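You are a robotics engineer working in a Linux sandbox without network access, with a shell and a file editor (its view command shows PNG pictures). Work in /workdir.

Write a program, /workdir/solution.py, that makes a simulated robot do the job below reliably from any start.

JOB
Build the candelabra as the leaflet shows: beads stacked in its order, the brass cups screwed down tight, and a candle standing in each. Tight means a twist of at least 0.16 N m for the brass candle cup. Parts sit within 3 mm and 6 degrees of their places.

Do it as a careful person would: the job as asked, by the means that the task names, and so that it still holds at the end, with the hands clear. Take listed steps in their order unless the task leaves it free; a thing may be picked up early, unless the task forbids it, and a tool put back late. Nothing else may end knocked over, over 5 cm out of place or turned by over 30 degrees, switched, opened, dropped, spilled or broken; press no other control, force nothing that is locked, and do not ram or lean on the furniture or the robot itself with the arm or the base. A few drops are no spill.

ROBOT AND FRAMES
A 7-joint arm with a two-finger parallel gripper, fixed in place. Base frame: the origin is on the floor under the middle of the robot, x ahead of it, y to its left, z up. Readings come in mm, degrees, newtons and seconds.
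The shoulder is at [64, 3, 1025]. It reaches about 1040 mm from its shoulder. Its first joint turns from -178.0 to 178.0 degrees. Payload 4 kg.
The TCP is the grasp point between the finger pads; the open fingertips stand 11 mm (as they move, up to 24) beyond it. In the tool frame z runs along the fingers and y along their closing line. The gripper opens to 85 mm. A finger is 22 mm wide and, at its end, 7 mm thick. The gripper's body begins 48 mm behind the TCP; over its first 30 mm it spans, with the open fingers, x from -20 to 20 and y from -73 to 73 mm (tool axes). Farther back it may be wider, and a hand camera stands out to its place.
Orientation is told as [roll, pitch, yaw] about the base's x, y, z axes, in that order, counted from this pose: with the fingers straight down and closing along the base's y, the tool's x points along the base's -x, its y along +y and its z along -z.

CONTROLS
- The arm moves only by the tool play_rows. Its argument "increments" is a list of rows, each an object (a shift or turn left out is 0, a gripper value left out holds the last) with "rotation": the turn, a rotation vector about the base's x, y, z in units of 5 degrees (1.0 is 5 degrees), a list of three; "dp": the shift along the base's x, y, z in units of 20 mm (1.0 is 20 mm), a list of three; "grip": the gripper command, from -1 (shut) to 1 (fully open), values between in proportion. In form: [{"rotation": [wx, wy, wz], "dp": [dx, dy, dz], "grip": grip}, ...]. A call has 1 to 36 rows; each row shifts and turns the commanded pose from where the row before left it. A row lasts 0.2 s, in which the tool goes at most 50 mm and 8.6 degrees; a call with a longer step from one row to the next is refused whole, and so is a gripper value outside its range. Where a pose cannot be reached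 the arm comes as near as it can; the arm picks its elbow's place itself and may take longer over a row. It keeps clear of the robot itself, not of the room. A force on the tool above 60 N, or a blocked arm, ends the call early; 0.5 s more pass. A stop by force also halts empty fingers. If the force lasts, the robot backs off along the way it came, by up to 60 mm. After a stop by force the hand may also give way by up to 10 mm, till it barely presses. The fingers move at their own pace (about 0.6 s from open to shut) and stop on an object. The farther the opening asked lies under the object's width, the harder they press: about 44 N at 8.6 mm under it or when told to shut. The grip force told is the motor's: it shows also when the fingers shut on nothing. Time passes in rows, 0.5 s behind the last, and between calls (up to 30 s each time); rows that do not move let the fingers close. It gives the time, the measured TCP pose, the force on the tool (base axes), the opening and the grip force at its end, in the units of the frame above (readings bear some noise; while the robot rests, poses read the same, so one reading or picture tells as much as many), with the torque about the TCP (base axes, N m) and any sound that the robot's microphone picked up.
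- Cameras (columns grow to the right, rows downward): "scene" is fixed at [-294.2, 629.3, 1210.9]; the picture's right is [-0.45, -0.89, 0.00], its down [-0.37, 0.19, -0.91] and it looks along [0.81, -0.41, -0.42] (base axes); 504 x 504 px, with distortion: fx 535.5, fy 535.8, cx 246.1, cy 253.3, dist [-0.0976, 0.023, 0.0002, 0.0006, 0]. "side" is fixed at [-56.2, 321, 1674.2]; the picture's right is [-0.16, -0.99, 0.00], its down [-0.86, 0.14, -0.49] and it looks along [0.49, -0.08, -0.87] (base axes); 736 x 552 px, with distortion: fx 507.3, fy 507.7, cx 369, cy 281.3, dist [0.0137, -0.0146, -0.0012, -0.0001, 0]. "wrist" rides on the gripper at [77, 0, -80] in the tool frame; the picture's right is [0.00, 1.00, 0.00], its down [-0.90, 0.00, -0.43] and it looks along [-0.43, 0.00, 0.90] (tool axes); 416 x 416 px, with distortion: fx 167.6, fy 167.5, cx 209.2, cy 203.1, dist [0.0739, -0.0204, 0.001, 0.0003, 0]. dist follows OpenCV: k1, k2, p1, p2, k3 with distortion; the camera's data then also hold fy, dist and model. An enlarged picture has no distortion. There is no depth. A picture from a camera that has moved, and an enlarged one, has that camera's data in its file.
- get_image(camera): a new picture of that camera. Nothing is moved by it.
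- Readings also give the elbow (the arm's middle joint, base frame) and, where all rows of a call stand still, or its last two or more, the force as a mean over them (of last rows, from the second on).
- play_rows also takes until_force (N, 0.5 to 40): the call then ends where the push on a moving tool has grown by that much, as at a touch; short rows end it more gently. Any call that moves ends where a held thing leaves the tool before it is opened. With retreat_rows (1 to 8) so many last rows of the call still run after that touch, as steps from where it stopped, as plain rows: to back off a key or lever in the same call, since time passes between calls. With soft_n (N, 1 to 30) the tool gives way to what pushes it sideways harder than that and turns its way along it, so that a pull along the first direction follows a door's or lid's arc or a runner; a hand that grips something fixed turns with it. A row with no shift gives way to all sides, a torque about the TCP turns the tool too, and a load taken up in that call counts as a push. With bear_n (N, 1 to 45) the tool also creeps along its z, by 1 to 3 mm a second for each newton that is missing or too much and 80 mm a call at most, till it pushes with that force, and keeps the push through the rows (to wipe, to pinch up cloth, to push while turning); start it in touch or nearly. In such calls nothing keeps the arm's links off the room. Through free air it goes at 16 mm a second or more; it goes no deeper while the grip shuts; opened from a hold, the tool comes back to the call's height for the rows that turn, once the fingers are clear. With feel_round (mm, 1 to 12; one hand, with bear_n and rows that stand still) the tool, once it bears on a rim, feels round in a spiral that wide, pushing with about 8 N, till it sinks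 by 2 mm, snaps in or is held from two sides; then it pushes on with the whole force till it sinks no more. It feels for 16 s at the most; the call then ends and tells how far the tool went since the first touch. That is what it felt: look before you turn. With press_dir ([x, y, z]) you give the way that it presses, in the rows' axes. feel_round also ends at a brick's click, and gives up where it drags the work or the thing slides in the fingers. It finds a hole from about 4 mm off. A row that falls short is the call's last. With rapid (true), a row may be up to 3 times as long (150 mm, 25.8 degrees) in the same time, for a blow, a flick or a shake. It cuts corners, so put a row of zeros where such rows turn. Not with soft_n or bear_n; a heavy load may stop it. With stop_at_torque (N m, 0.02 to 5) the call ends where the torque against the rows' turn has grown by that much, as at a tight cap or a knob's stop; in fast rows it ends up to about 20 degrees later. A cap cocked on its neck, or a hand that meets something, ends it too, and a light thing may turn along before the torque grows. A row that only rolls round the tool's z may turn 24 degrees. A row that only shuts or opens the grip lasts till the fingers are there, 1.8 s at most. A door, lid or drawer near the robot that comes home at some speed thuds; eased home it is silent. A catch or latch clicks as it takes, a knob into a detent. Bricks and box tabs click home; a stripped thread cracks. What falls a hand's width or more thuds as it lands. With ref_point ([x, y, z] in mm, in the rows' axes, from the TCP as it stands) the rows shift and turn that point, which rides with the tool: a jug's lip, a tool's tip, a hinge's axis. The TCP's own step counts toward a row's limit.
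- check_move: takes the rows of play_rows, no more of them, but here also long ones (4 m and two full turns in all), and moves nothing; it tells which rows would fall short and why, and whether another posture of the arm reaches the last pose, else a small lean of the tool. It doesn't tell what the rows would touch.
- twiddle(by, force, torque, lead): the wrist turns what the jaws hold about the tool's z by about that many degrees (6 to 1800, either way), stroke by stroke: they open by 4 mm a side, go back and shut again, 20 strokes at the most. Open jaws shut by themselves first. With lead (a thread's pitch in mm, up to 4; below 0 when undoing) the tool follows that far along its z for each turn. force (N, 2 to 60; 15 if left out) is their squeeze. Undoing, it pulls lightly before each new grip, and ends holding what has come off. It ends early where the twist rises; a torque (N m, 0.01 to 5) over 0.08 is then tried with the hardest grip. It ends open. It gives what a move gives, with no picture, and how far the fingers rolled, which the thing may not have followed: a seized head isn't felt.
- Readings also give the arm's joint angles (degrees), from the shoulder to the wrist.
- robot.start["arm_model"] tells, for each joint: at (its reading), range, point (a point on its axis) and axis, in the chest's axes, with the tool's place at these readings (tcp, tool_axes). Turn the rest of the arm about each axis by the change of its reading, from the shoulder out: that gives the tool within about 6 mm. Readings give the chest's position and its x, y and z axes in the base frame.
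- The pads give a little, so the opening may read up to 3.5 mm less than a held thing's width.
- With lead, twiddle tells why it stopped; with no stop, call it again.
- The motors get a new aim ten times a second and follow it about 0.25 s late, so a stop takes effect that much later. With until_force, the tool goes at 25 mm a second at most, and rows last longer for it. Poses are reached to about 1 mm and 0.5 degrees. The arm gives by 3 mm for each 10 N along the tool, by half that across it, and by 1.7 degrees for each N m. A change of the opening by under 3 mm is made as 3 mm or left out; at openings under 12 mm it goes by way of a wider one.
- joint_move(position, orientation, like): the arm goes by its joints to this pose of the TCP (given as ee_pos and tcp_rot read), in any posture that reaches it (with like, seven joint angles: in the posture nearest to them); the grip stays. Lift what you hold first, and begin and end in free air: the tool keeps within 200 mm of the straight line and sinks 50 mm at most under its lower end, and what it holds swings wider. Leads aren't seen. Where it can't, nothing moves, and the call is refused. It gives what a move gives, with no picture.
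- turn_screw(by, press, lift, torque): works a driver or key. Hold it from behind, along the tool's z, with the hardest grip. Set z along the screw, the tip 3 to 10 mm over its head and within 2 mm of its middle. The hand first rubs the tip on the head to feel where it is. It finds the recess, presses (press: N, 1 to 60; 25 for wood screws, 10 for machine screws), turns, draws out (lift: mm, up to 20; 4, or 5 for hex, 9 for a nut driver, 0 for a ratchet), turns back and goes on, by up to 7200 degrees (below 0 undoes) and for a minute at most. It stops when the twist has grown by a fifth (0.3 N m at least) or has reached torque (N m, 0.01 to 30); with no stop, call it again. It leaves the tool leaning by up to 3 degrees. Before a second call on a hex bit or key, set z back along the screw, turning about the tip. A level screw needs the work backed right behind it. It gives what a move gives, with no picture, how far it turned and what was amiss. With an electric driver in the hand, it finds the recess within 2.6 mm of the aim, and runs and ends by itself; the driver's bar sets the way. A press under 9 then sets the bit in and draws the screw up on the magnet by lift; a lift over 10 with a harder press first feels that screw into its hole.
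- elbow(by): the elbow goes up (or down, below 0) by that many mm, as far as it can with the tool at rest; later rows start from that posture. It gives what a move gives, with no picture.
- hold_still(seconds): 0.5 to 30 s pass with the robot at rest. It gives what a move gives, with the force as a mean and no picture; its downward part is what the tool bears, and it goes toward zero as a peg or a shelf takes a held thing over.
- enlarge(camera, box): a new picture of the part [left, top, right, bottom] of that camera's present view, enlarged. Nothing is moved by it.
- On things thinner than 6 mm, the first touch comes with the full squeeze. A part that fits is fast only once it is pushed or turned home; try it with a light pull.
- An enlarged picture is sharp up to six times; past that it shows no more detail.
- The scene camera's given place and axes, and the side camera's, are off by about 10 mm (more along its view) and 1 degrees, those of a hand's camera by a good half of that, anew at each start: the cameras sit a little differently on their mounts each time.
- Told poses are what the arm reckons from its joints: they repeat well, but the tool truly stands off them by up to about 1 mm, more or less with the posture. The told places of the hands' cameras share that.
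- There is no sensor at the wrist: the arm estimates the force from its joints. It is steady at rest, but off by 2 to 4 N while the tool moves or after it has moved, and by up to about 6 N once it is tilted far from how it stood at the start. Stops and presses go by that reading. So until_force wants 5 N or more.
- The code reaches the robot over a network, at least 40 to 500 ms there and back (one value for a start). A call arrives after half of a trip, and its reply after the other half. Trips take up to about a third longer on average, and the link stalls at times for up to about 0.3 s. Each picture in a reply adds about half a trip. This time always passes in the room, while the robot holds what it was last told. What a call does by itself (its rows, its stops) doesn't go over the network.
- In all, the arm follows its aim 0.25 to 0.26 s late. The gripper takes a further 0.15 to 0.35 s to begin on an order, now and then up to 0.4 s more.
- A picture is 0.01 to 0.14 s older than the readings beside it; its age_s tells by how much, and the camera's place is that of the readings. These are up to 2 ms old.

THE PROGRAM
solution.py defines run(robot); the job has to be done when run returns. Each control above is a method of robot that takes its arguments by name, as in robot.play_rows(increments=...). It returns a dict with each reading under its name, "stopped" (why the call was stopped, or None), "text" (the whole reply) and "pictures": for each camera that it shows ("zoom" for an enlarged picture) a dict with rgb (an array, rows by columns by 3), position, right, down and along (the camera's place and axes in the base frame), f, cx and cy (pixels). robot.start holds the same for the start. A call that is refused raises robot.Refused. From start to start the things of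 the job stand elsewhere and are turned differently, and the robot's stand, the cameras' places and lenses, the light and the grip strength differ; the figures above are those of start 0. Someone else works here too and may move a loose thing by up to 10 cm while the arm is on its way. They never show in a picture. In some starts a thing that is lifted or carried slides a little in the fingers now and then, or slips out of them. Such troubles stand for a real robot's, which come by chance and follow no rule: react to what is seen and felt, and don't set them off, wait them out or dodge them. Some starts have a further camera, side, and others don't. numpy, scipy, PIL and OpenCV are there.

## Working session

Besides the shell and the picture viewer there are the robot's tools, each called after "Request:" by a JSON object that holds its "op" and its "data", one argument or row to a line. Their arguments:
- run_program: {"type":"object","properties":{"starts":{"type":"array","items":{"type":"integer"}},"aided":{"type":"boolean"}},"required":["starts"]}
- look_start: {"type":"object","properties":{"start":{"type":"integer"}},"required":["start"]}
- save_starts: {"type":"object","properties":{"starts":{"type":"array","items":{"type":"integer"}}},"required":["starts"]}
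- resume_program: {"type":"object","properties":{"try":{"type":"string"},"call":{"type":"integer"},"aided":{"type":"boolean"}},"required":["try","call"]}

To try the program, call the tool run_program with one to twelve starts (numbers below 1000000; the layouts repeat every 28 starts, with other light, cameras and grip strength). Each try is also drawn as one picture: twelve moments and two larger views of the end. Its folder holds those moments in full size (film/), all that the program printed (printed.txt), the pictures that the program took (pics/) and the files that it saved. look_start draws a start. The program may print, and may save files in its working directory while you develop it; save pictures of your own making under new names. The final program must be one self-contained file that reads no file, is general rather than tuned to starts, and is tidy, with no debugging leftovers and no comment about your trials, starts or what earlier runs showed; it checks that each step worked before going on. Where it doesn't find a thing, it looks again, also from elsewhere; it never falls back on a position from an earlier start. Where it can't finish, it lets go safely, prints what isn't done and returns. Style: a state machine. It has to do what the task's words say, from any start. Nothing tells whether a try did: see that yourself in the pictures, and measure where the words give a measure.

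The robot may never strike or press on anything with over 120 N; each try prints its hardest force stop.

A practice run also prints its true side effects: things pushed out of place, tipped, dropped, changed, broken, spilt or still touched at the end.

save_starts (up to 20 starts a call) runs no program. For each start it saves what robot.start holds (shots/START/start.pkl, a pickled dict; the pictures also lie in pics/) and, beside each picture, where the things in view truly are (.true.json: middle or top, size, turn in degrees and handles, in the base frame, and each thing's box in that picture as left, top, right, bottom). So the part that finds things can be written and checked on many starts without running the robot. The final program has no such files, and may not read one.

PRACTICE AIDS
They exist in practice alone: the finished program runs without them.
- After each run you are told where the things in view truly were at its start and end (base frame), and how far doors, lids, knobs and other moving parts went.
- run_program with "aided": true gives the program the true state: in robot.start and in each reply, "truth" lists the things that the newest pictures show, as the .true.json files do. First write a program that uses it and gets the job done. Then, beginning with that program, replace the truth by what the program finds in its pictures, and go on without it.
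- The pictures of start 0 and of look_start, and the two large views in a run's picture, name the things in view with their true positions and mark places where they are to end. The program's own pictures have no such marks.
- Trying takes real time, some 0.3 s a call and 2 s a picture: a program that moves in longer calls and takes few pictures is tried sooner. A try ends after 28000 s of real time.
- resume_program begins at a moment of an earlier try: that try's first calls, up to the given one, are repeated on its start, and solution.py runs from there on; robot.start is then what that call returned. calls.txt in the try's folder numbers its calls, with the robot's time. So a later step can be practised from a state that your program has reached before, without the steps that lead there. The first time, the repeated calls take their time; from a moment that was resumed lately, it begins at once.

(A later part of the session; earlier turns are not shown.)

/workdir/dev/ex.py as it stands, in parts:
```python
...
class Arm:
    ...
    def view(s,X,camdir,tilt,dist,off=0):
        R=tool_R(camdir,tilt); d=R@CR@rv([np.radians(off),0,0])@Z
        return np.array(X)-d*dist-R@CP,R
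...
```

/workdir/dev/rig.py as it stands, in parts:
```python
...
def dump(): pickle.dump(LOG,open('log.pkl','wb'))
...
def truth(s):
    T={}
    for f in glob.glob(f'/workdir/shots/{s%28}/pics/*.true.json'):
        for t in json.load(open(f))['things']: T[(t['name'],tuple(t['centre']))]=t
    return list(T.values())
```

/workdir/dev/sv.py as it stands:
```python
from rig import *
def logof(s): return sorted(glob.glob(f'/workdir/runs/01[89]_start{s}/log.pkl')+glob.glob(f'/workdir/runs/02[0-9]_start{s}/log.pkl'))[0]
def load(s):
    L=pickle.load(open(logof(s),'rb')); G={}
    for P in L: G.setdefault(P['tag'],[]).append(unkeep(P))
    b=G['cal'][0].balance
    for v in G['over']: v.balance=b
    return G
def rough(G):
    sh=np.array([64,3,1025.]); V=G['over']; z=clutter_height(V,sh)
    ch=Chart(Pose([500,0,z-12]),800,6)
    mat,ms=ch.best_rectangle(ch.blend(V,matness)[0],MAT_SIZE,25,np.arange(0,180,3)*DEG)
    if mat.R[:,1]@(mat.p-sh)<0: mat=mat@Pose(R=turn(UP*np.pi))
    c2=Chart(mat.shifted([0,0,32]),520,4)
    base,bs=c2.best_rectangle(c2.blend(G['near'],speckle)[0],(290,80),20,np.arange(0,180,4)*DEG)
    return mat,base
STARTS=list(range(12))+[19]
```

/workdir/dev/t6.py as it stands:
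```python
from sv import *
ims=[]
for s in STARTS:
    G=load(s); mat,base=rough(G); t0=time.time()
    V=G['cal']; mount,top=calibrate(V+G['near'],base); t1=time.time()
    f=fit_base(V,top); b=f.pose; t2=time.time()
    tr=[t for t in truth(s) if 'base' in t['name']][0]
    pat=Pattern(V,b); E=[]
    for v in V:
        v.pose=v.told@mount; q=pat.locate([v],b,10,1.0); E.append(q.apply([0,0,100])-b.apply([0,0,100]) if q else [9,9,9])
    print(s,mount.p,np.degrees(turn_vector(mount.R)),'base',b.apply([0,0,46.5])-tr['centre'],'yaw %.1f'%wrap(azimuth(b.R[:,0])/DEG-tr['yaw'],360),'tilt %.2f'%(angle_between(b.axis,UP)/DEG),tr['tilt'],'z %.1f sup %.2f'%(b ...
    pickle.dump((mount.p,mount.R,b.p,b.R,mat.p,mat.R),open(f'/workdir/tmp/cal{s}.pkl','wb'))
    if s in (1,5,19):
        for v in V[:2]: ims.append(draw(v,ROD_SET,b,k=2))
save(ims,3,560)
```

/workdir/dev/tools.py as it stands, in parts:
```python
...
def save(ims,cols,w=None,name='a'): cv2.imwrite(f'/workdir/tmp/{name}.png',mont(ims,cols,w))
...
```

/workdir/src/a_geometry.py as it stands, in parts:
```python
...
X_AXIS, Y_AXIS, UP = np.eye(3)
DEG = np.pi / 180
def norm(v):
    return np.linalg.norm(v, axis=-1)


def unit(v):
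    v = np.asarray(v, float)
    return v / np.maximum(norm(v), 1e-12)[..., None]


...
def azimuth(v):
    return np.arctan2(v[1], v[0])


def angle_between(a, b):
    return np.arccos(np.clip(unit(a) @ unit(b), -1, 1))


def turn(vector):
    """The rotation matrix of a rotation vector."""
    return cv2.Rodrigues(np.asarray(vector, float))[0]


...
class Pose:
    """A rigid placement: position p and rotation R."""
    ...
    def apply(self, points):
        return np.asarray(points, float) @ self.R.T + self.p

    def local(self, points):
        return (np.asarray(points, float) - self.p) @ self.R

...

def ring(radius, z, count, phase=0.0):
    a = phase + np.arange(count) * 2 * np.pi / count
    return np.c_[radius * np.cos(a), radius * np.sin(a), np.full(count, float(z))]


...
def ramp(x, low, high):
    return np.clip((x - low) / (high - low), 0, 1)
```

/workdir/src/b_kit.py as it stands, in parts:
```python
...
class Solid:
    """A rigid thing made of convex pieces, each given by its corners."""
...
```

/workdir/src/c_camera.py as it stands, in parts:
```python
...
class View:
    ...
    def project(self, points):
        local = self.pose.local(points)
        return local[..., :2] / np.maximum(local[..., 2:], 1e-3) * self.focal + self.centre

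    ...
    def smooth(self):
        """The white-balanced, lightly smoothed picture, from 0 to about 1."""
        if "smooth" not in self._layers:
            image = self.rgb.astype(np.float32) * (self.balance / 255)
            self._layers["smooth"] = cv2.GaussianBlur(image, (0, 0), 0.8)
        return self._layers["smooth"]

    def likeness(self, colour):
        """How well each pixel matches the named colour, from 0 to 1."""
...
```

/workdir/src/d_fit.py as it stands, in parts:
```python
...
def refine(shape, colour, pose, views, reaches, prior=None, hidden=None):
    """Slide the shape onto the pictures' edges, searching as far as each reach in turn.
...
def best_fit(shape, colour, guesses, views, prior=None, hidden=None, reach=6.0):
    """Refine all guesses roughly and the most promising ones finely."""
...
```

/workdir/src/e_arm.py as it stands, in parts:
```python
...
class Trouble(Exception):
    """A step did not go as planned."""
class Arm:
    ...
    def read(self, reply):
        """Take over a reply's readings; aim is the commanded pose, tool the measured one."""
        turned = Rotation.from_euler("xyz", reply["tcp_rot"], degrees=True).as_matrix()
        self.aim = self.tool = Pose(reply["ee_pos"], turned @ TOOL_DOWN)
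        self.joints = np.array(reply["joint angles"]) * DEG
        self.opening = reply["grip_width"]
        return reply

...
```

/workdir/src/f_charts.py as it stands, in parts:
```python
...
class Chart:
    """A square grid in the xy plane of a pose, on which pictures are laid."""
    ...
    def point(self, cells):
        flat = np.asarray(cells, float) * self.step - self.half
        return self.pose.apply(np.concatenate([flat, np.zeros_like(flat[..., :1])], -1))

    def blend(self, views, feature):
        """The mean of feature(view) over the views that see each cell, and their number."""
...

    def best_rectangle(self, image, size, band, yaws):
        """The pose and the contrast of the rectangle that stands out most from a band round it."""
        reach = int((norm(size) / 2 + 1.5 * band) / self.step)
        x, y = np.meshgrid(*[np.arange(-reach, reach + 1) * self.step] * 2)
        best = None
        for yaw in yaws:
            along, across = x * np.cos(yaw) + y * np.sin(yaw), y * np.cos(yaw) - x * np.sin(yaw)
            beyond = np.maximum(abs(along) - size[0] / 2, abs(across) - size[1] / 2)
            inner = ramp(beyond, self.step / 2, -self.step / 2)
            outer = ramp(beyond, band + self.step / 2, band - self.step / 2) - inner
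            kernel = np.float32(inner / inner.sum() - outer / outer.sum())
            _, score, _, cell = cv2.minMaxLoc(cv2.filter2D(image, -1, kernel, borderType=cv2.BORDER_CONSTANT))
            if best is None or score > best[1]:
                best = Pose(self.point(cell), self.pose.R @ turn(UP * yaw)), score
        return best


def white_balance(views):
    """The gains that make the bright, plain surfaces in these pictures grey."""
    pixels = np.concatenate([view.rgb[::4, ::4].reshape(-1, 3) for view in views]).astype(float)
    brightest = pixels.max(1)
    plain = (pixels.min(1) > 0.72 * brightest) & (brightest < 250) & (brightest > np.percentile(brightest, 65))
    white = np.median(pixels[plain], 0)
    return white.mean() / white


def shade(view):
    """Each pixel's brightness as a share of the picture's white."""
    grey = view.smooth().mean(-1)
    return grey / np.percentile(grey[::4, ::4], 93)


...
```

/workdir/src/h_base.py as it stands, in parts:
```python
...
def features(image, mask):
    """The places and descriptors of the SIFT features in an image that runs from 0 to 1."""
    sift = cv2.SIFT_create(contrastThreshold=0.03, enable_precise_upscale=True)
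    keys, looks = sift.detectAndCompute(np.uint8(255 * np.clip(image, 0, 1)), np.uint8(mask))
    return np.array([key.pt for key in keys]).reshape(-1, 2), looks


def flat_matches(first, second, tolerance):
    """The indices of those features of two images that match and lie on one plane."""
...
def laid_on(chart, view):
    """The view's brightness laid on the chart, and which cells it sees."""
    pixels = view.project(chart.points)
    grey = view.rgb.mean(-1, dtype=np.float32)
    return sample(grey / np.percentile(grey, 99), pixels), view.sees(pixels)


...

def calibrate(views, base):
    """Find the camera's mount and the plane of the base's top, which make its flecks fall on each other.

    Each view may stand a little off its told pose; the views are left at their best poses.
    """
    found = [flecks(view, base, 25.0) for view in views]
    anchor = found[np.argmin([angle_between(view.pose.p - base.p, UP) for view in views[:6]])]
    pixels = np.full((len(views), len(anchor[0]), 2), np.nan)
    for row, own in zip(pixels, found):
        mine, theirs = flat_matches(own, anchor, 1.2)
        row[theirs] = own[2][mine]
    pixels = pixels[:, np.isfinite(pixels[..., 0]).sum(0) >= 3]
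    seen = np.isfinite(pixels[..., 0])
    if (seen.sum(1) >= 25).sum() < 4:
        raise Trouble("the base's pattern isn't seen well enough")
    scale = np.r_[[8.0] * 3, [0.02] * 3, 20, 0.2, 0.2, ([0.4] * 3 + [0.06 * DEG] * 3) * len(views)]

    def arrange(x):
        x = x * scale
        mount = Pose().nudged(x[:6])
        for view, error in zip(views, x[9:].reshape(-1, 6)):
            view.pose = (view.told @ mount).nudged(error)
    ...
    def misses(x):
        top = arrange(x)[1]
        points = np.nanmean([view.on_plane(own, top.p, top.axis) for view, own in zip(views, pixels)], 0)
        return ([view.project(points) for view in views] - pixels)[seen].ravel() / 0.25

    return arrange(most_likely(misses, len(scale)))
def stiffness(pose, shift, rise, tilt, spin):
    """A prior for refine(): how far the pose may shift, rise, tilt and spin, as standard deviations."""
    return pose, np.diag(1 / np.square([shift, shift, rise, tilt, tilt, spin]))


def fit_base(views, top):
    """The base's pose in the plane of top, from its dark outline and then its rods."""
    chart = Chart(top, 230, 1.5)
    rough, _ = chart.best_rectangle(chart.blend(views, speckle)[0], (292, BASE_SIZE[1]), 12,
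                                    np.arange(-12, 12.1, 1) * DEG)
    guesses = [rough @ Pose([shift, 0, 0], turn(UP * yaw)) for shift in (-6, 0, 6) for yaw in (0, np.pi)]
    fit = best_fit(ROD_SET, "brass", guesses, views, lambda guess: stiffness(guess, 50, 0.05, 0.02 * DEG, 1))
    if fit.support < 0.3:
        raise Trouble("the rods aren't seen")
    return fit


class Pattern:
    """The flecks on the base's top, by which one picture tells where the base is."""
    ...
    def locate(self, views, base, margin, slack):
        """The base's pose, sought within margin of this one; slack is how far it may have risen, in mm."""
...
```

View /workdir/tmp/a.png

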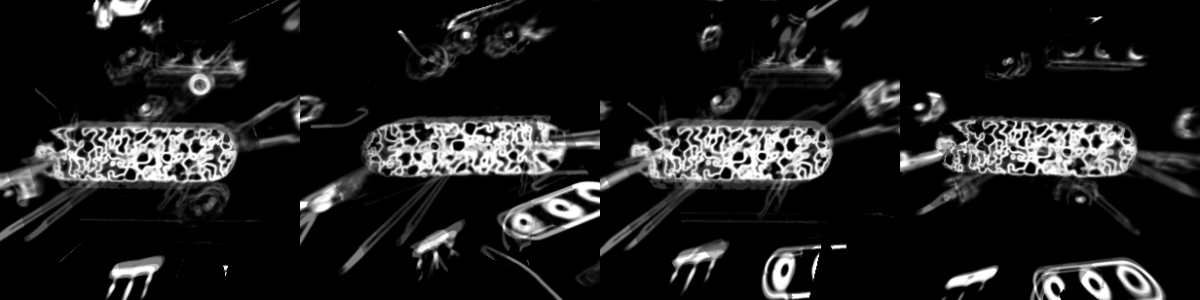

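```bash
cd /workdir/dev; python - <<'E'
p='/workdir/src/f_charts.py'; s=open(p).read()
old=s[s.index('    def best_rectangle('):s.index('def white_balance')]
s=s.replace(old,'''    def column(self, views, colour, heights):
        """How much of this colour stands over each cell, at these heights."""
        charts = [Chart(self.pose @ Pose(UP * height), self.half, self.step) for height in heights]
        return np.mean([chart.blend(views, lambda view: view.likeness(colour))[0] for chart in charts], 0)

    def best_match(self, image, template, reach, yaws):
        """The pose and the response of template(along, across), a kernel, where it fits the image best."""
        x, y = np.meshgrid(*[np.arange(-int(reach / self.step), int(reach / self.step) + 1) * self.step] * 2)
        best = None
        for yaw in yaws:
            kernel = np.float32(template(x * np.cos(yaw) + y * np.sin(yaw), y * np.cos(yaw) - x * np.sin(yaw)))
            _, score, _, cell = cv2.minMaxLoc(cv2.filter2D(image, -1, kernel, borderType=cv2.BORDER_CONSTANT))
            if best is None or score > best[1]:
                best = Pose(self.point(cell), self.pose.R @ turn(UP * yaw)), score
        return best

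    def best_rectangle(self, image, size, band, yaws):
        """The rectangle that stands out most from a band round it."""
        def template(along, across):
            beyond = np.maximum(abs(along) - size[0] / 2, abs(across) - size[1] / 2)
            inner = ramp(beyond, self.step / 2, -self.step / 2)
            outer = ramp(beyond, band + self.step / 2, band - self.step / 2) - inner
            return inner / inner.sum() - outer / outer.sum()

        return self.best_match(image, template, norm(size) / 2 + 1.5 * band, yaws)

    def best_row(self, image, pitch, radius, yaws):
        """The row of three round spots that stands out most from rings round them."""
        def template(along, across):
            apart = np.min([np.hypot(along - k * pitch, across) for k in (-1, 0, 1)], 0)
            inner, outer = (np.exp(-0.5 * (apart / (k * radius)) ** 2) for k in (0.6, 1.5))
            return inner / inner.sum() - outer / outer.sum()

        return self.best_match(image, template, pitch + 4 * radius, yaws)


''')
open(p,'w').write(s)
p='/workdir/src/h_base.py'; s=open(p).read()
old=s[s.index('def fit_base('):s.index('    fit = best_fit(ROD_SET')]
s=s.replace(old,'''def fit_base(views, top):
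    """The pose of the base in the plane of top, from its bare rods."""
    chart = Chart(top, 180, 1.0)
    rough, _ = chart.best_row(chart.column(views, "brass", (30, 45, 60, 70)), RODS["medium"][0], 4.0,
                              np.arange(-15, 15.1, 0.75) * DEG)
    guesses = [rough @ Pose(R=turn(UP * yaw)) for yaw in (0, np.pi)]
''').replace('0.02 * DEG, 1))','0.02 * DEG, 1), reach=3.0)')
open(p,'w').write(s)
E
python t6.py
```

```text
0 [-0.61 -2.55 -4.54] [-0.18  0.05  0.62] base [-0.74 -0.64 -0.52] yaw -0.5 tilt 0.10 0 z 780.0 sup 0.78 [0.26 0.33 0.56] 1245 2.2 0.5 0.7
1 [-3.5   3.65 -0.84] [-0.47  0.11 -0.26] base [ 0.94 -0.85  0.37] yaw 0.1 tilt 0.09 0 z 780.9 sup 0.79 [0.2  0.15 0.54] 1508 2.7 0.5 0.8
2 [4.54 1.81 6.81] [ 0.08 -0.36 -0.45] base [ 0.48 -0.35  0.16] yaw -0.0 tilt 0.11 0 z 780.7 sup 0.81 [0.38 0.4  0.25] 1101 2.7 0.5 0.6
3 [ 0.95 -5.12  7.  ] [-0.3  -0.07  0.21] base [ 0.32 -0.13  0.13] yaw 0.0 tilt 0.03 0 z 780.6 sup 0.86 [0.07 0.04 0.19] 1118 2.1 0.5 0.7
4 [ 5.61 -0.54 -2.7 ] [-0.58  0.49 -0.31] base [-0.14  0.17  1.01] yaw 0.1 tilt 0.17 0 z 781.5 sup 0.63 [0.37 0.37 0.52] 852 1.4 0.5 0.6
5 [4.2  5.61 5.28] [-0.13  0.06  0.39] base [ 0.29 -0.07  0.32] yaw -0.2 tilt 0.07 0 z 780.8 sup 0.80 [0.14 0.14 0.18] 1257 2.3 0.4 0.6
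6 [-3.3  -1.49 -4.32] [-0.02 -0.31  0.65] base [ 0.77 -1.12  0.1 ] yaw -0.6 tilt 0.06 0 z 780.6 sup 0.80 [0.25 0.04 0.24] 1023 2.2 0.5 0.6
7 [ 4.9  -2.49 -4.41] [ 0.21 -0.05  0.04] base [0.64 0.65 0.56] yaw -0.3 tilt 0.15 0 z 781.1 sup 0.76 [0.1  0.15 0.07] 866 1.4 0.4 0.6
8 [0.9  1.32 5.24] [-0.23 -0.11 -0.12] base [-0.23  0.63  0.24] yaw -0.3 tilt 0.08 0 z 780.7 sup 0.72 [0.14 0.14 0.18] 912 1.4 0.5 0.6
9 [ 0.42  1.25 -7.42] [ 0.18 -0.33  0.54] base [ 0.46 -0.37 -0.22] yaw -0.3 tilt 0.06 0 z 780.3 sup 0.75 [0.2  0.14 0.07] 947 1.6 0.5 0.6
10 [0.16 7.04 2.24] [ 0.07 -0.16  0.49] base [ 0.43  0.21 -0.06] yaw -0.3 tilt 0.03 0 z 780.4 sup 0.82 [0.12 0.14 0.18] 1299 2.3 0.4 0.6
11 [ 2.4  -3.02 -1.93] [-0.23 -0.26 -0.39] base [ 0.39 -0.12  0.65] yaw 0.1 tilt 0.06 0 z 781.2 sup 0.85 [0.26 0.14 0.2 ] 1351 2.4 0.4 0.7
19 [-2.55 -1.04 -0.8 ] [ 0.49 -0.5  -0.56] base [-0.32  0.25  0.74] yaw -0.3 tilt 10.73 11 z 780.0 sup 0.86 [0.14 0.13 0.26] 989 2.3 0.5 0.6
```

View /workdir/tmp/a.png

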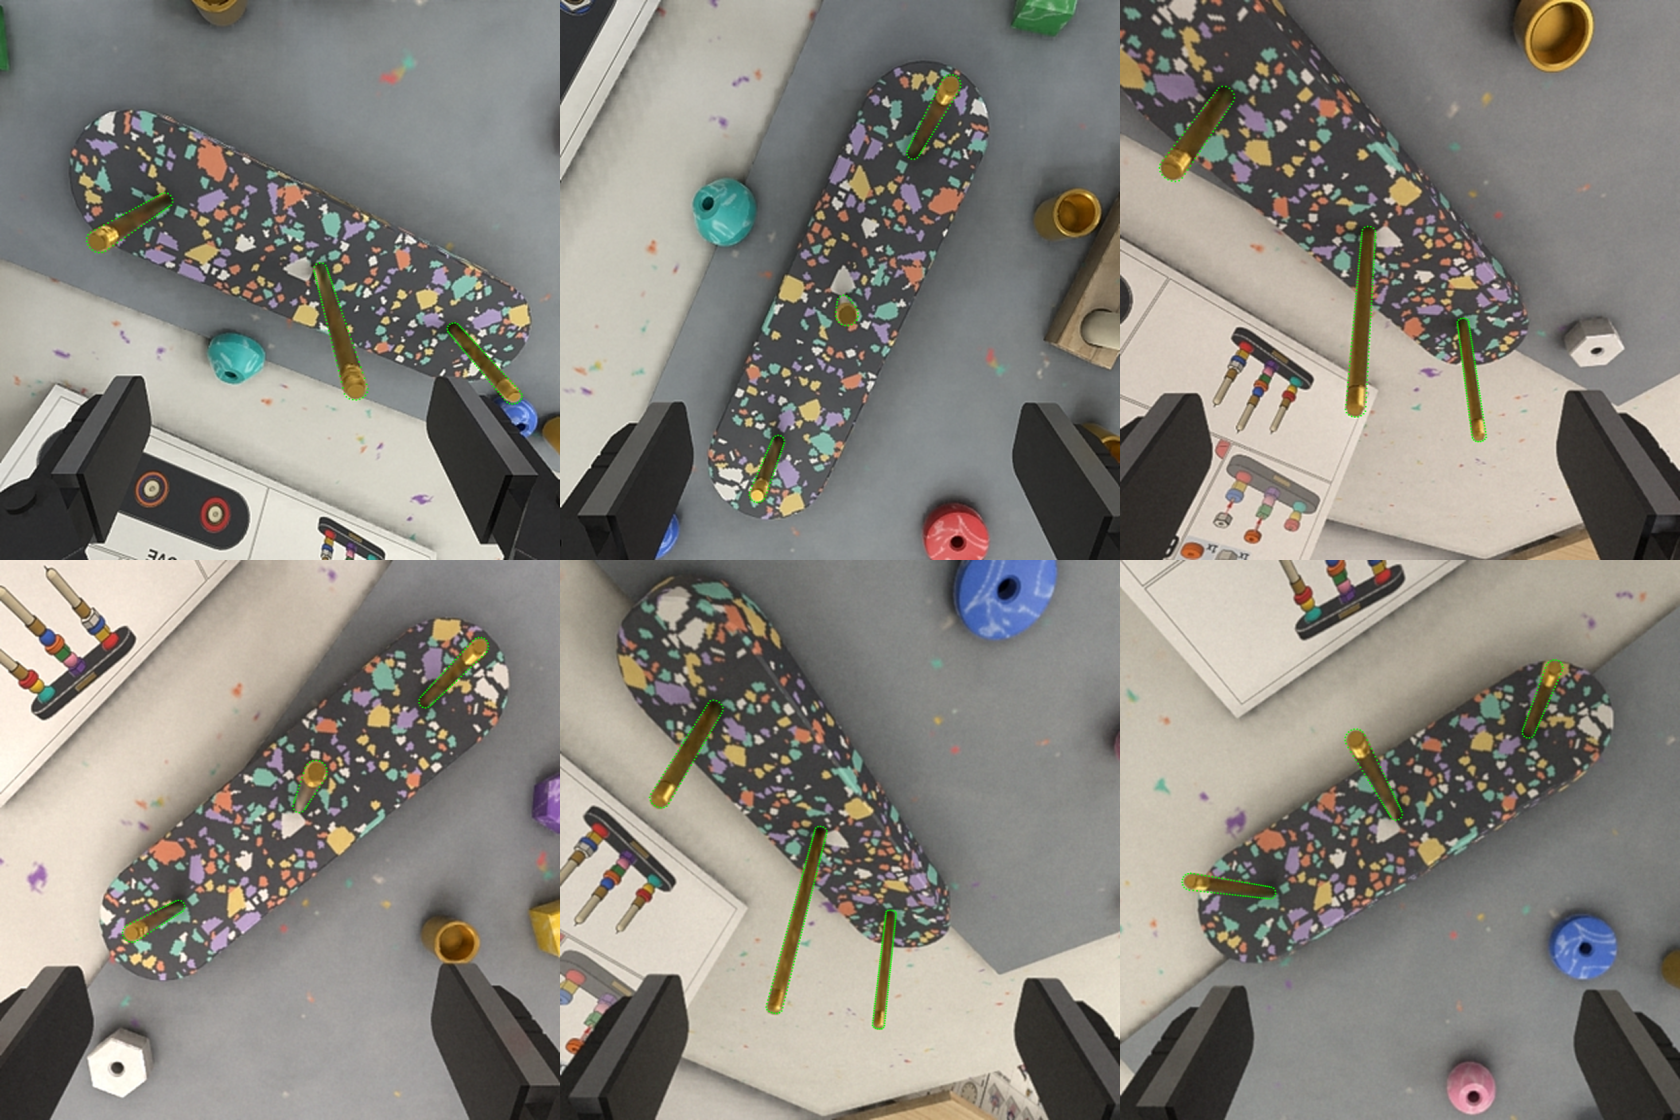

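```bash
cd /workdir/dev; python - <<'E'
p='/workdir/src/h_base.py'; s=open(p).read()
s=s.replace('''def calibrate(views, base):
    """Find the camera's mount and the plane of the base's top, which make its flecks fall on each other.

    Each view may stand a little off its told pose; the views are left at their best poses.
    """''','''def calibrate(views, base, ruler=None):
    """Find the camera's mount and the plane of the base's top, which make its flecks fall on each other.

    ruler holds the feet of the outer rods as the views now place them; their true distance is known.
    Each view may stand a little off its told pose; the views are left at their best poses.
    """''')
s=s.replace('''    anchor = found[np.argmin([angle_between(view.pose.p - base.p, UP) for view in views[:6]])]
''','''    anchor = max(found, key=lambda own: sum(flat_matches(own, other, 1.2).size for other in found if other is not own))
''')
s=s.replace('''    seen = np.isfinite(pixels[..., 0])
''','''    if ruler is not None:
        pixels = np.concatenate([[view.project(ruler) for view in views], pixels], 1)
    seen = np.isfinite(pixels[..., 0])
''')
s=s.replace('''        return ([view.project(points) for view in views] - pixels)[seen].ravel() / 0.25
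''','''        stretch = 0.0 if ruler is None else norm(points[0] - points[1]) - (RODS["medium"][0] - RODS["short"][0])
        return np.r_[([view.project(points) for view in views] - pixels)[seen].ravel() / 0.25, [stretch / 0.3] * 9]
''')
s=s.replace('''    if fit.support < 0.3:
        raise Trouble("the rods aren't seen")
    return fit
''','''    if fit.support < 0.4:
        raise Trouble("the rods aren't seen")
    return fit.pose


def outer_feet(views, base):
    """Where the two outer rods stand on the base, each measured by itself."""
    prior = stiffness(base, 50, 0.01, 1e-5, 1e-5)
    return np.array([refine(Solid(piece), "brass", base, views, (1.5, 1, 1, 0.8), prior).pose.apply([place, 0, 0])
                     for piece, (place, _) in zip(ROD_SET.pieces, RODS.values()) if place])
''')
open(p,'w').write(s)
E
cat > t6.py <<'E'
from sv import *
for s in STARTS:
    G=load(s); mat,base=rough(G); t0=time.time()
    V=G['cal']; mount,top=calibrate(V+G['near'],base); m0=mount.p
    b=fit_base(V,top); r=outer_feet(V,b); 
    mount,top=calibrate(V+G['near'],b,r); b=fit_base(V,top); r2=outer_feet(V,b)
    tr=[t for t in truth(s) if 'base' in t['name']][0]
    pat=Pattern(V,b); E=[]
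    for v in V:
        v.pose=v.told@mount; q=pat.locate([v],b,10,1.0); E.append(q.apply([0,0,100])-b.apply([0,0,100]) if q else [9,9,9])
    print(s,m0,mount.p,'%.2f %.2f'%(norm(r[0]-r[1]),norm(r2[0]-r2[1])),'base',b.apply([0,0,46.5])-tr['centre'],'tilt %.2f'%(angle_between(b.axis,UP)/DEG),np.std(E,0),'%.1f'%(time.time()-t0))
    pickle.dump((mount.p,mount.R,b.p,b.R,mat.p,mat.R),open(f'/workdir/tmp/cal{s}.pkl','wb'))
E
python t6.py
```

```text
0 [-0.61 -2.55 -4.54] [-0.63 -2.5  -5.08] 199.67 199.94 base [-0.72 -0.58 -0.53] tilt 0.09 [0.25 0.34 0.58] 8.6
1 [-3.55  3.72 -0.91] [-3.53  3.73 -1.05] 199.97 200.05 base [ 0.92 -0.83  0.43] tilt 0.09 [0.19 0.15 0.56] 9.4
2 [4.54 1.81 6.8 ] [4.57 1.86 6.72] 199.99 200.02 base [ 0.46 -0.34  0.19] tilt 0.11 [0.38 0.4  0.24] 7.8
3 [ 0.9  -5.08  6.91] [ 0.92 -5.02  6.66] 199.83 200.01 base [ 0.35 -0.12  0.08] tilt 0.04 [0.08 0.07 0.19] 8.6
4 [ 5.54 -0.59 -2.97] [ 5.41 -0.38 -3.59] 199.63 199.85 base [0.04 0.1  1.17] tilt 0.14 [0.35 0.35 0.54] 5.4
5 [4.25 5.62 5.28] [4.22 5.72 5.02] 199.83 200.00 base [ 0.31 -0.08  0.35] tilt 0.08 [0.15 0.16 0.19] 8.2
6 [-3.31 -1.4  -4.44] [-3.33 -1.34 -4.61] 199.92 200.04 base [ 0.77 -1.07  0.16] tilt 0.06 [0.23 0.06 0.23] 7.2
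7 [ 4.9  -2.49 -4.41] [ 4.87 -2.53 -4.52] 199.93 200.08 base [0.67 0.59 0.51] tilt 0.15 [0.1  0.16 0.08] 5.3
8 [0.9  1.32 5.24] [0.8  1.36 4.66] 199.70 200.04 base [-0.21  0.61  0.36] tilt 0.08 [0.16 0.15 0.18] 5.6
9 [ 0.47  1.31 -7.57] [ 0.44  1.23 -7.5 ] 200.11 200.07 base [ 0.48 -0.4  -0.19] tilt 0.06 [0.22 0.12 0.09] 6.1
10 [0.15 7.05 2.2 ] [0.17 7.15 1.79] 199.78 199.99 base [0.48 0.23 0.02] tilt 0.04 [0.12 0.15 0.16] 8.8
11 [ 2.4  -3.02 -1.93] [ 2.42 -2.94 -2.23] 199.86 200.04 base [ 0.39 -0.1   0.71] tilt 0.06 [0.25 0.16 0.21] 9.3
19 [-2.55 -1.07 -0.67] [-2.6  -0.86 -1.31] 199.77 200.01 base [-0.23  0.22  0.92] tilt 10.72 [0.17 0.11 0.32] 7.5
```

```bash
cd /workdir/dev; sed -i 's|\[stretch / 0.3\] \* 9\]|stretch / 0.1]|' ../src/h_base.py; cat >> sv.py <<'E'
def calibrated(s):
    G=load(s); mp,mR,bp,bR,tp,tR=pickle.load(open(f'/workdir/tmp/cal{s}.pkl','rb')); mount=Pose(mp,mR)
    for V in G.values():
        for v in V: v.pose=v.told@mount
    return G,Pose(bp,bR),Pose([tp[0],tp[1],bp[2]-32],tR)
def ortho(chart,views):
    return np.dstack([chart.blend(views,lambda v:(v.smooth()/np.percentile(v.smooth().mean(-1),93))[...,k].astype(np.float32))[0] for k in (2,1,0)])
def u8(x): return np.uint8(np.clip(x*220,0,255))
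E
cat > t8.py <<'E'
from sv import *
ims=[]
for s in (0,3,5,7):
    G,base,mat=calibrated(s)
    ch=Chart(mat,480,2); im=ch.blend(G['near']+G['full'],matness)[0]
    best=max(((ch.best_rectangle(im,(a,b),10,np.arange(-3,3.1,.5)*DEG),a,b) for a in (780,790,800,810,820) for b in (330,340,350,360)),key=lambda t:t[0][1])
    print(s,best[1:],best[0][1],mat.local(best[0][0].p),azimuth(best[0][0].R[:,0])/DEG); mat=best[0][0]
    ims.append(u8(ortho(Chart(mat,600,1.5),G['near']+G['full']))[::-1][100:-200])
    lc=Chart(mat@Pose([0,MAT_SIZE[1]/2+70,0],turn(X_AXIS*65*DEG))@Pose([0,150,0]),600,1.5)
    ims.append(u8(ortho(lc,G['full'][1:2]))[::-1][100:-200])
save(ims,2,800)
E
python t8.py
```

```text
0 (820, 360) 0.6722971200942993 [4. 6. 0.] -44.500000000000014
3 (820, 360) 0.6688988208770752 [6. 6. 0.] -44.000000000000014
5 (820, 360) 0.6527115106582642 [ 12. -10.   0.] -45.500000000000014
7 (820, 360) 0.7201128005981445 [4. 6. 0.] -90.00000000000001
```

View /workdir/tmp/a.png

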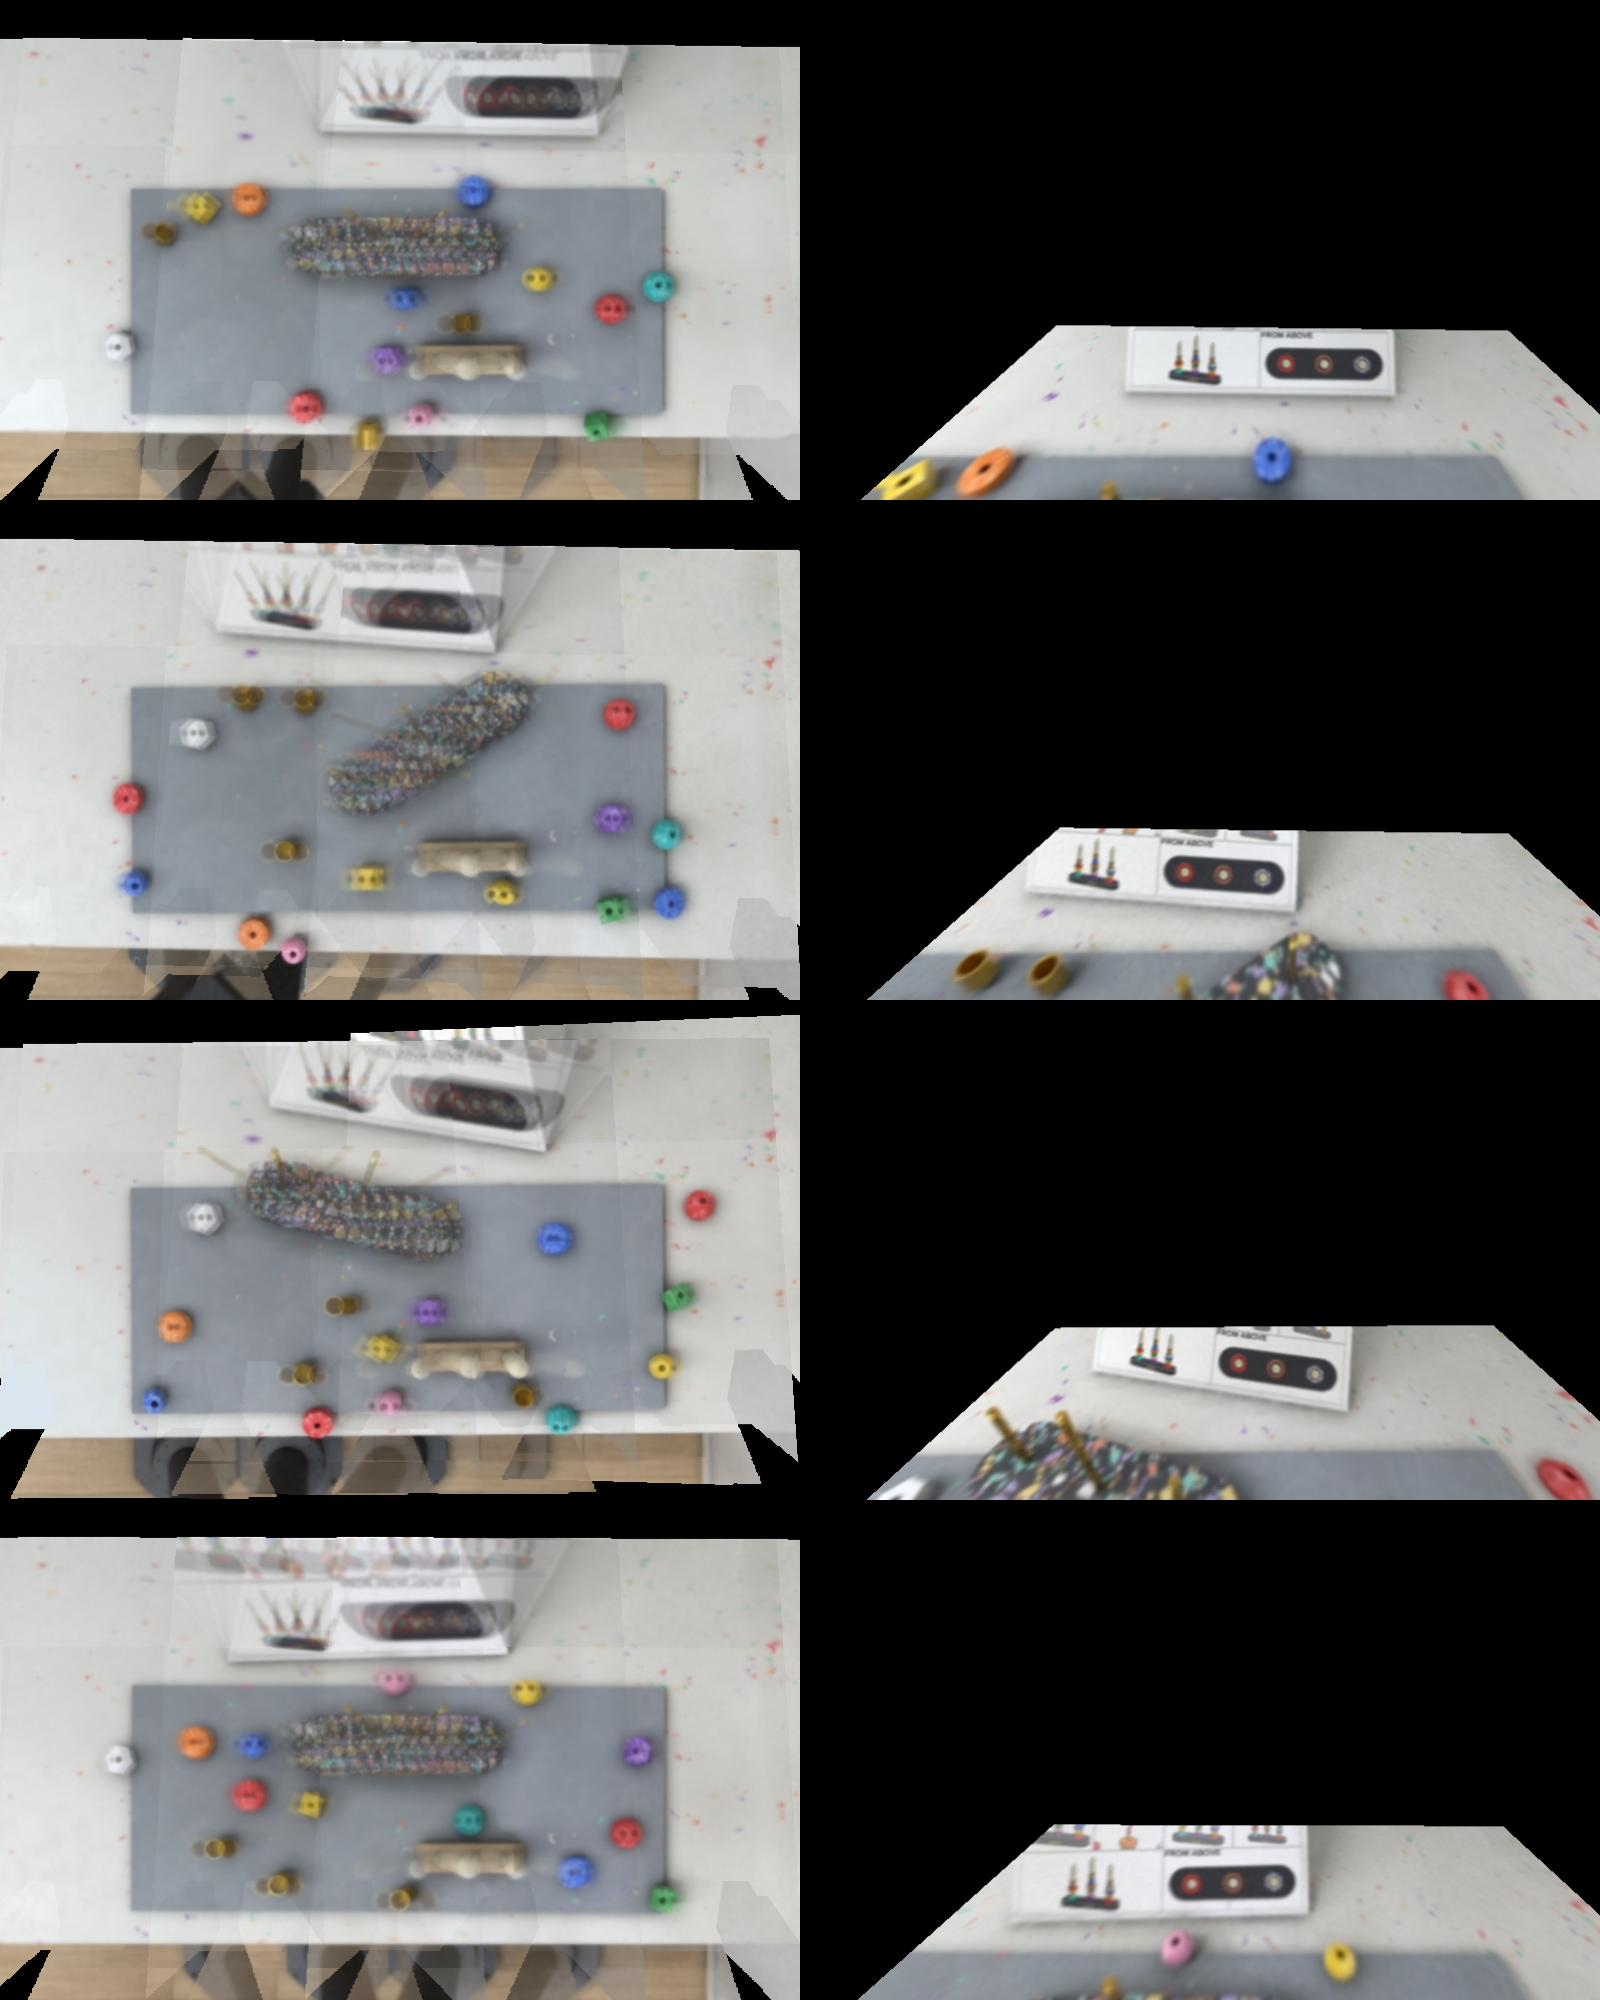

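```bash
cd /workdir/dev; python - <<'E'
p='/workdir/src/f_charts.py'; s=open(p).read()
s=s.replace('''    def best_rectangle(self, image, size, band, yaws):
        """The rectangle that stands out most from a band round it."""''','''    def best_rectangle(self, image, size, band, yaws, depth=1000.0):
        """The rectangle that, down to depth from its edge, stands out most from a band round it."""''')
s=s.replace('''            inner = ramp(beyond, self.step / 2, -self.step / 2)
            outer = ramp(beyond, band + self.step / 2, band - self.step / 2) - inner
''','''            core, body, whole = (ramp(beyond - edge, self.step / 2, -self.step / 2) for edge in (-depth, 0, band))
            inner, outer = body - core, whole - body
''')
open(p,'w').write(s)
p='/workdir/src/a_geometry.py'; s=open(p).read()
s=s.replace('''def ring(''','''def crossing(a, a_rays, b, b_rays):
    """Where rays from a come nearest to their partners from b, and how near."""
    across = np.cross(a_rays, b_rays)
    run = np.einsum("ij,ij->i", np.cross(b - a, b_rays), across) / np.einsum("ij,ij->i", across, across)
    return a + a_rays * run[:, None], abs(unit(across) @ (b - a))


def ring(''')
open(p,'w').write(s)
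E
cat > t8.py <<'E'
from sv import *
ims=[]
for s in STARTS:
    G,base,mat=calibrated(s); t0=time.time()
    ch=Chart(mat,480,2); im=ch.blend(G['near']+G['full'],lambda v:-shade(v).astype(np.float32))[0]; im2=ch.blend(G['near']+G['full'],matness)[0]
    best=max(((ch.best_rectangle(im2,(a,b),8,np.arange(-3,3.1,.5)*DEG,8),a,b) for a in (795,800,805) for b in (335,340,345)),key=lambda t:t[0][1])
    m2=ch.best_rectangle(im2,MAT_SIZE,8,np.arange(-3,3.1,.25)*DEG,8)[0]
    print(s,best[1:],round(best[0][1],2),mat.local(m2.p),round(azimuth(m2.R[:,0])/DEG,2),end=' '); mat=m2
    lc=Chart(mat@Pose([0,MAT_SIZE[1]/2+70,0],turn(X_AXIS*65*DEG))@Pose([0,150,0]),420,1.5)
    V=G['over']+G['full']+G['near']+G['cal']; F=[]
    for v in V:
        im,seen=laid_on(lc,v); F.append(features(im,seen&(lc.points[...,2]>mat.p[2]-20)))
    P=[]
    for (a,fa),(b,fb) in itertools.combinations(zip(V,F),2):
        if norm(a.pose.p-b.pose.p)>100:
            i,j=flat_matches(fa,fb,1.5)
            p,gap=crossing(a.pose.p,unit(lc.point(fa[0][i])-a.pose.p),b.pose.p,unit(lc.point(fb[0][j])-b.pose.p)); P.append(p[gap<2])
    P=mat.local(np.concatenate(P)); n0=len(P); P=P[(P[:,2]>10)&(P[:,1]>MAT_SIZE[1]/2)]
    x=least_squares(lambda x:x[0]+x[1]*P[:,0]+x[2]*(P[:,2]+10)-P[:,1],[240,0,.5],loss='cauchy',f_scale=2).x
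    print(n0,len(P),'y0 %.0f yaw %.1f lean %.1f'%(x[0]+x[1]*np.median(P[:,0])-170,np.degrees(np.arctan(x[1])),90-np.degrees(np.arctan(x[2]*np.cos(x[1])))),np.percentile(P[:,0],[1,50,99]),P[:,2].max().round(),'rack',mat.local([t for t in truth(s) if t['name']=='candle'][1]['centre']))
E
python t8.py
```

```text
0 (805, 345) 0.47 [0. 4. 0.] -44.5 405 384 y0 82 yaw -1.1 lean 59.7 [-57.58  24.19 253.49] 248.0 rack [108.16 -84.14  57.03]
1 (805, 345) 0.57 [ -2. -14.   0.] -43.0 166 158 y0 117 yaw -7.1 lean 60.0 [-200.9   -23.76  146.49] 199.0 rack [110.1  -84.56  56.07]
2 (805, 345) 0.43 [ 4. -2.  0.] -45.0 228 223 y0 77 yaw 15.4 lean 60.1 [-184.71  -61.79  168.84] 212.0 rack [109.84 -86.39  56.31]
3 (805, 345) 0.45 [2. 8. 0.] -43.5 465 452 y0 71 yaw -4.7 lean 60.0 [-198.06 -124.21  135.63] 233.0 rack [111.07 -85.18  56.42]
4 (805, 345) 0.48 [18. -8.  0.] -45.0 180 165 y0 81 yaw -1.4 lean 59.8 [-175.75 -125.92  154.22] 189.0 rack [109.99 -84.63  55.33]
5 (800, 345) 0.46 [ 8. -8.  0.] -45.0 288 280 y0 94 yaw -10.1 lean 59.7 [-120.49  -45.71  198.25] 202.0 rack [109.38 -85.34  56.15]
6 (805, 345) 0.48 [-8. 10.  0.] -44.5 513 505 y0 62 yaw -4.1 lean 60.0 [-104.53  -30.44  233.74] 250.0 rack [109.09 -84.49  56.34]
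7 (805, 345) 0.53 [-0.  8.  0.] -90.25 326 324 y0 37 yaw 1.7 lean 59.9 [-234.07 -120.94  131.21] 197.0 rack [110.38 -86.52  55.99]
8 (805, 345) 0.46 [-4.  0.  0.] -46.25 152 144 y0 104 yaw -8.2 lean 59.9 [-143.78  -70.01  199.67] 197.0 rack [110.57 -86.91  56.13]
9 (805, 345) 0.54 [-8.  2.  0.] -44.25 146 141 y0 78 yaw 8.1 lean 59.4 [-74.88  -6.07 230.55] 199.0 rack [110.13 -85.47  56.69]
10 (805, 340) 0.3 [-6.  4.  0.] -51.0 172 169 y0 74 yaw 12.4 lean 60.3 [-126.6   -57.67  179.13] 224.0 rack [111.4  -75.68  56.48]
11 (805, 345) 0.46 [-2. -2.  0.] -45.0 712 697 y0 46 yaw -1.1 lean 60.1 [-137.84  -54.54  209.22] 233.0 rack [109.48 -85.68  55.79]
19 (805, 345) 0.42 [-16.  10.   0.] -44.75 196 187 y0 113 yaw -4.8 lean 60.0 [-222.18   -2.97  237.85] 209.0 rack [110.37 -86.85  56.77]
```

```bash
cd /workdir/dev; cat > t8.py <<'E'
from sv import *
ims=[]
for s in STARTS:
    G,base,mat=calibrated(s); t0=time.time()
    ch=Chart(mat,480,2); out=[]
    for V in (G['near'],G['near']+G['full']):
      for f in (lambda v:np.float32(-np.clip(shade(v),.5,1)),matness):
        im=ch.blend(V,f)[0]
        m2,sc=ch.best_rectangle(im,MAT_SIZE,8,np.arange(-3,3.1,.25)*DEG,8)
        out.append('%.2f %.2f %s'%(sc,azimuth(m2.R[:,0])/DEG,m2.local([t for t in truth(s) if t['name']=='candle'][1]['centre'])[:2]))
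        if s==10: ims.append(cv2.cvtColor(u8(abs(im)),8))
    print(s,*out,sep=' | ')
    if s==10: ims+=[v.rgb[:,:,::-1] for v in G['near']]
save(ims,4,400)
E
python t8.py
```

```text
0 | 0.29 -45.00 [  36.89 -481.2 ] | 0.49 -44.50 [108.16 -84.14] | 0.13 -44.50 [106.16 -84.13] | 0.43 -44.50 [108.16 -84.14]
1 | 0.30 -41.75 [ 178.49 -487.25] | 0.57 -43.00 [110.1  -84.56] | 0.19 -41.75 [180.15 352.75] | 0.53 -43.00 [110.1  -84.56]
2 | 0.29 -44.75 [ 171.72 -487.14] | 0.50 -45.00 [111.84 -86.39] | 0.12 -45.00 [ 47.84 289.61] | 0.40 -45.00 [109.84 -86.39]
3 | 0.29 -45.25 [  57.33 -474.  ] | 0.46 -43.50 [113.07 -85.24] | 0.12 -43.75 [107.44 -84.61] | 0.39 -43.50 [111.07 -85.18]
4 | 0.27 -45.00 [  55.99 -482.63] | 0.46 -45.00 [111.99 -84.63] | 0.18 -44.75 [179.65 380.59] | 0.40 -45.00 [109.99 -84.63]
5 | 0.26 -44.50 [ 173.16 -484.87] | 0.51 -45.00 [111.38 -85.34] | 0.16 -44.75 [223.04 379.69] | 0.44 -45.00 [109.38 -85.34]
6 | 0.26 -45.00 [ 173.82 -477.54] | 0.49 -44.50 [109.09 -84.49] | 0.17 -45.25 [196.06 405.32] | 0.43 -44.50 [109.09 -84.49]
7 | 0.29 -90.25 [  52.12 -484.78] | 0.54 -90.25 [110.37 -84.52] | 0.13 -90.25 [106.38 -86.54] | 0.49 -90.25 [110.38 -86.52]
8 | 0.29 -48.00 [  47.17 -473.5 ] | 0.47 -46.25 [112.57 -86.97] | 0.13 -46.25 [106.57 -86.79] | 0.40 -46.25 [110.57 -86.91]
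9 | 0.29 -45.25 [  31.33 -479.89] | 0.58 -44.25 [112.13 -85.5 ] | 0.19 -44.75 [ 64.84 367.7 ] | 0.53 -44.25 [110.13 -85.47]
10 | 0.28 -54.25 [  39.18 -451.58] | 0.28 -51.00 [113.4  -75.79] | 0.21 -54.25 [181.56 379.05] | 0.29 -51.00 [111.4  -75.68]
11 | 0.30 -45.25 [  35.61 -487.53] | 0.50 -45.25 [111.85 -85.19] | 0.13 -45.25 [107.85 -85.21] | 0.43 -45.00 [109.48 -85.68]
19 | 0.28 -45.25 [  24.87 -486.26] | 0.41 -45.00 [110.75 -86.37] | 0.11 -45.00 [ 38.75 289.63] | 0.35 -44.75 [110.37 -86.85]
```

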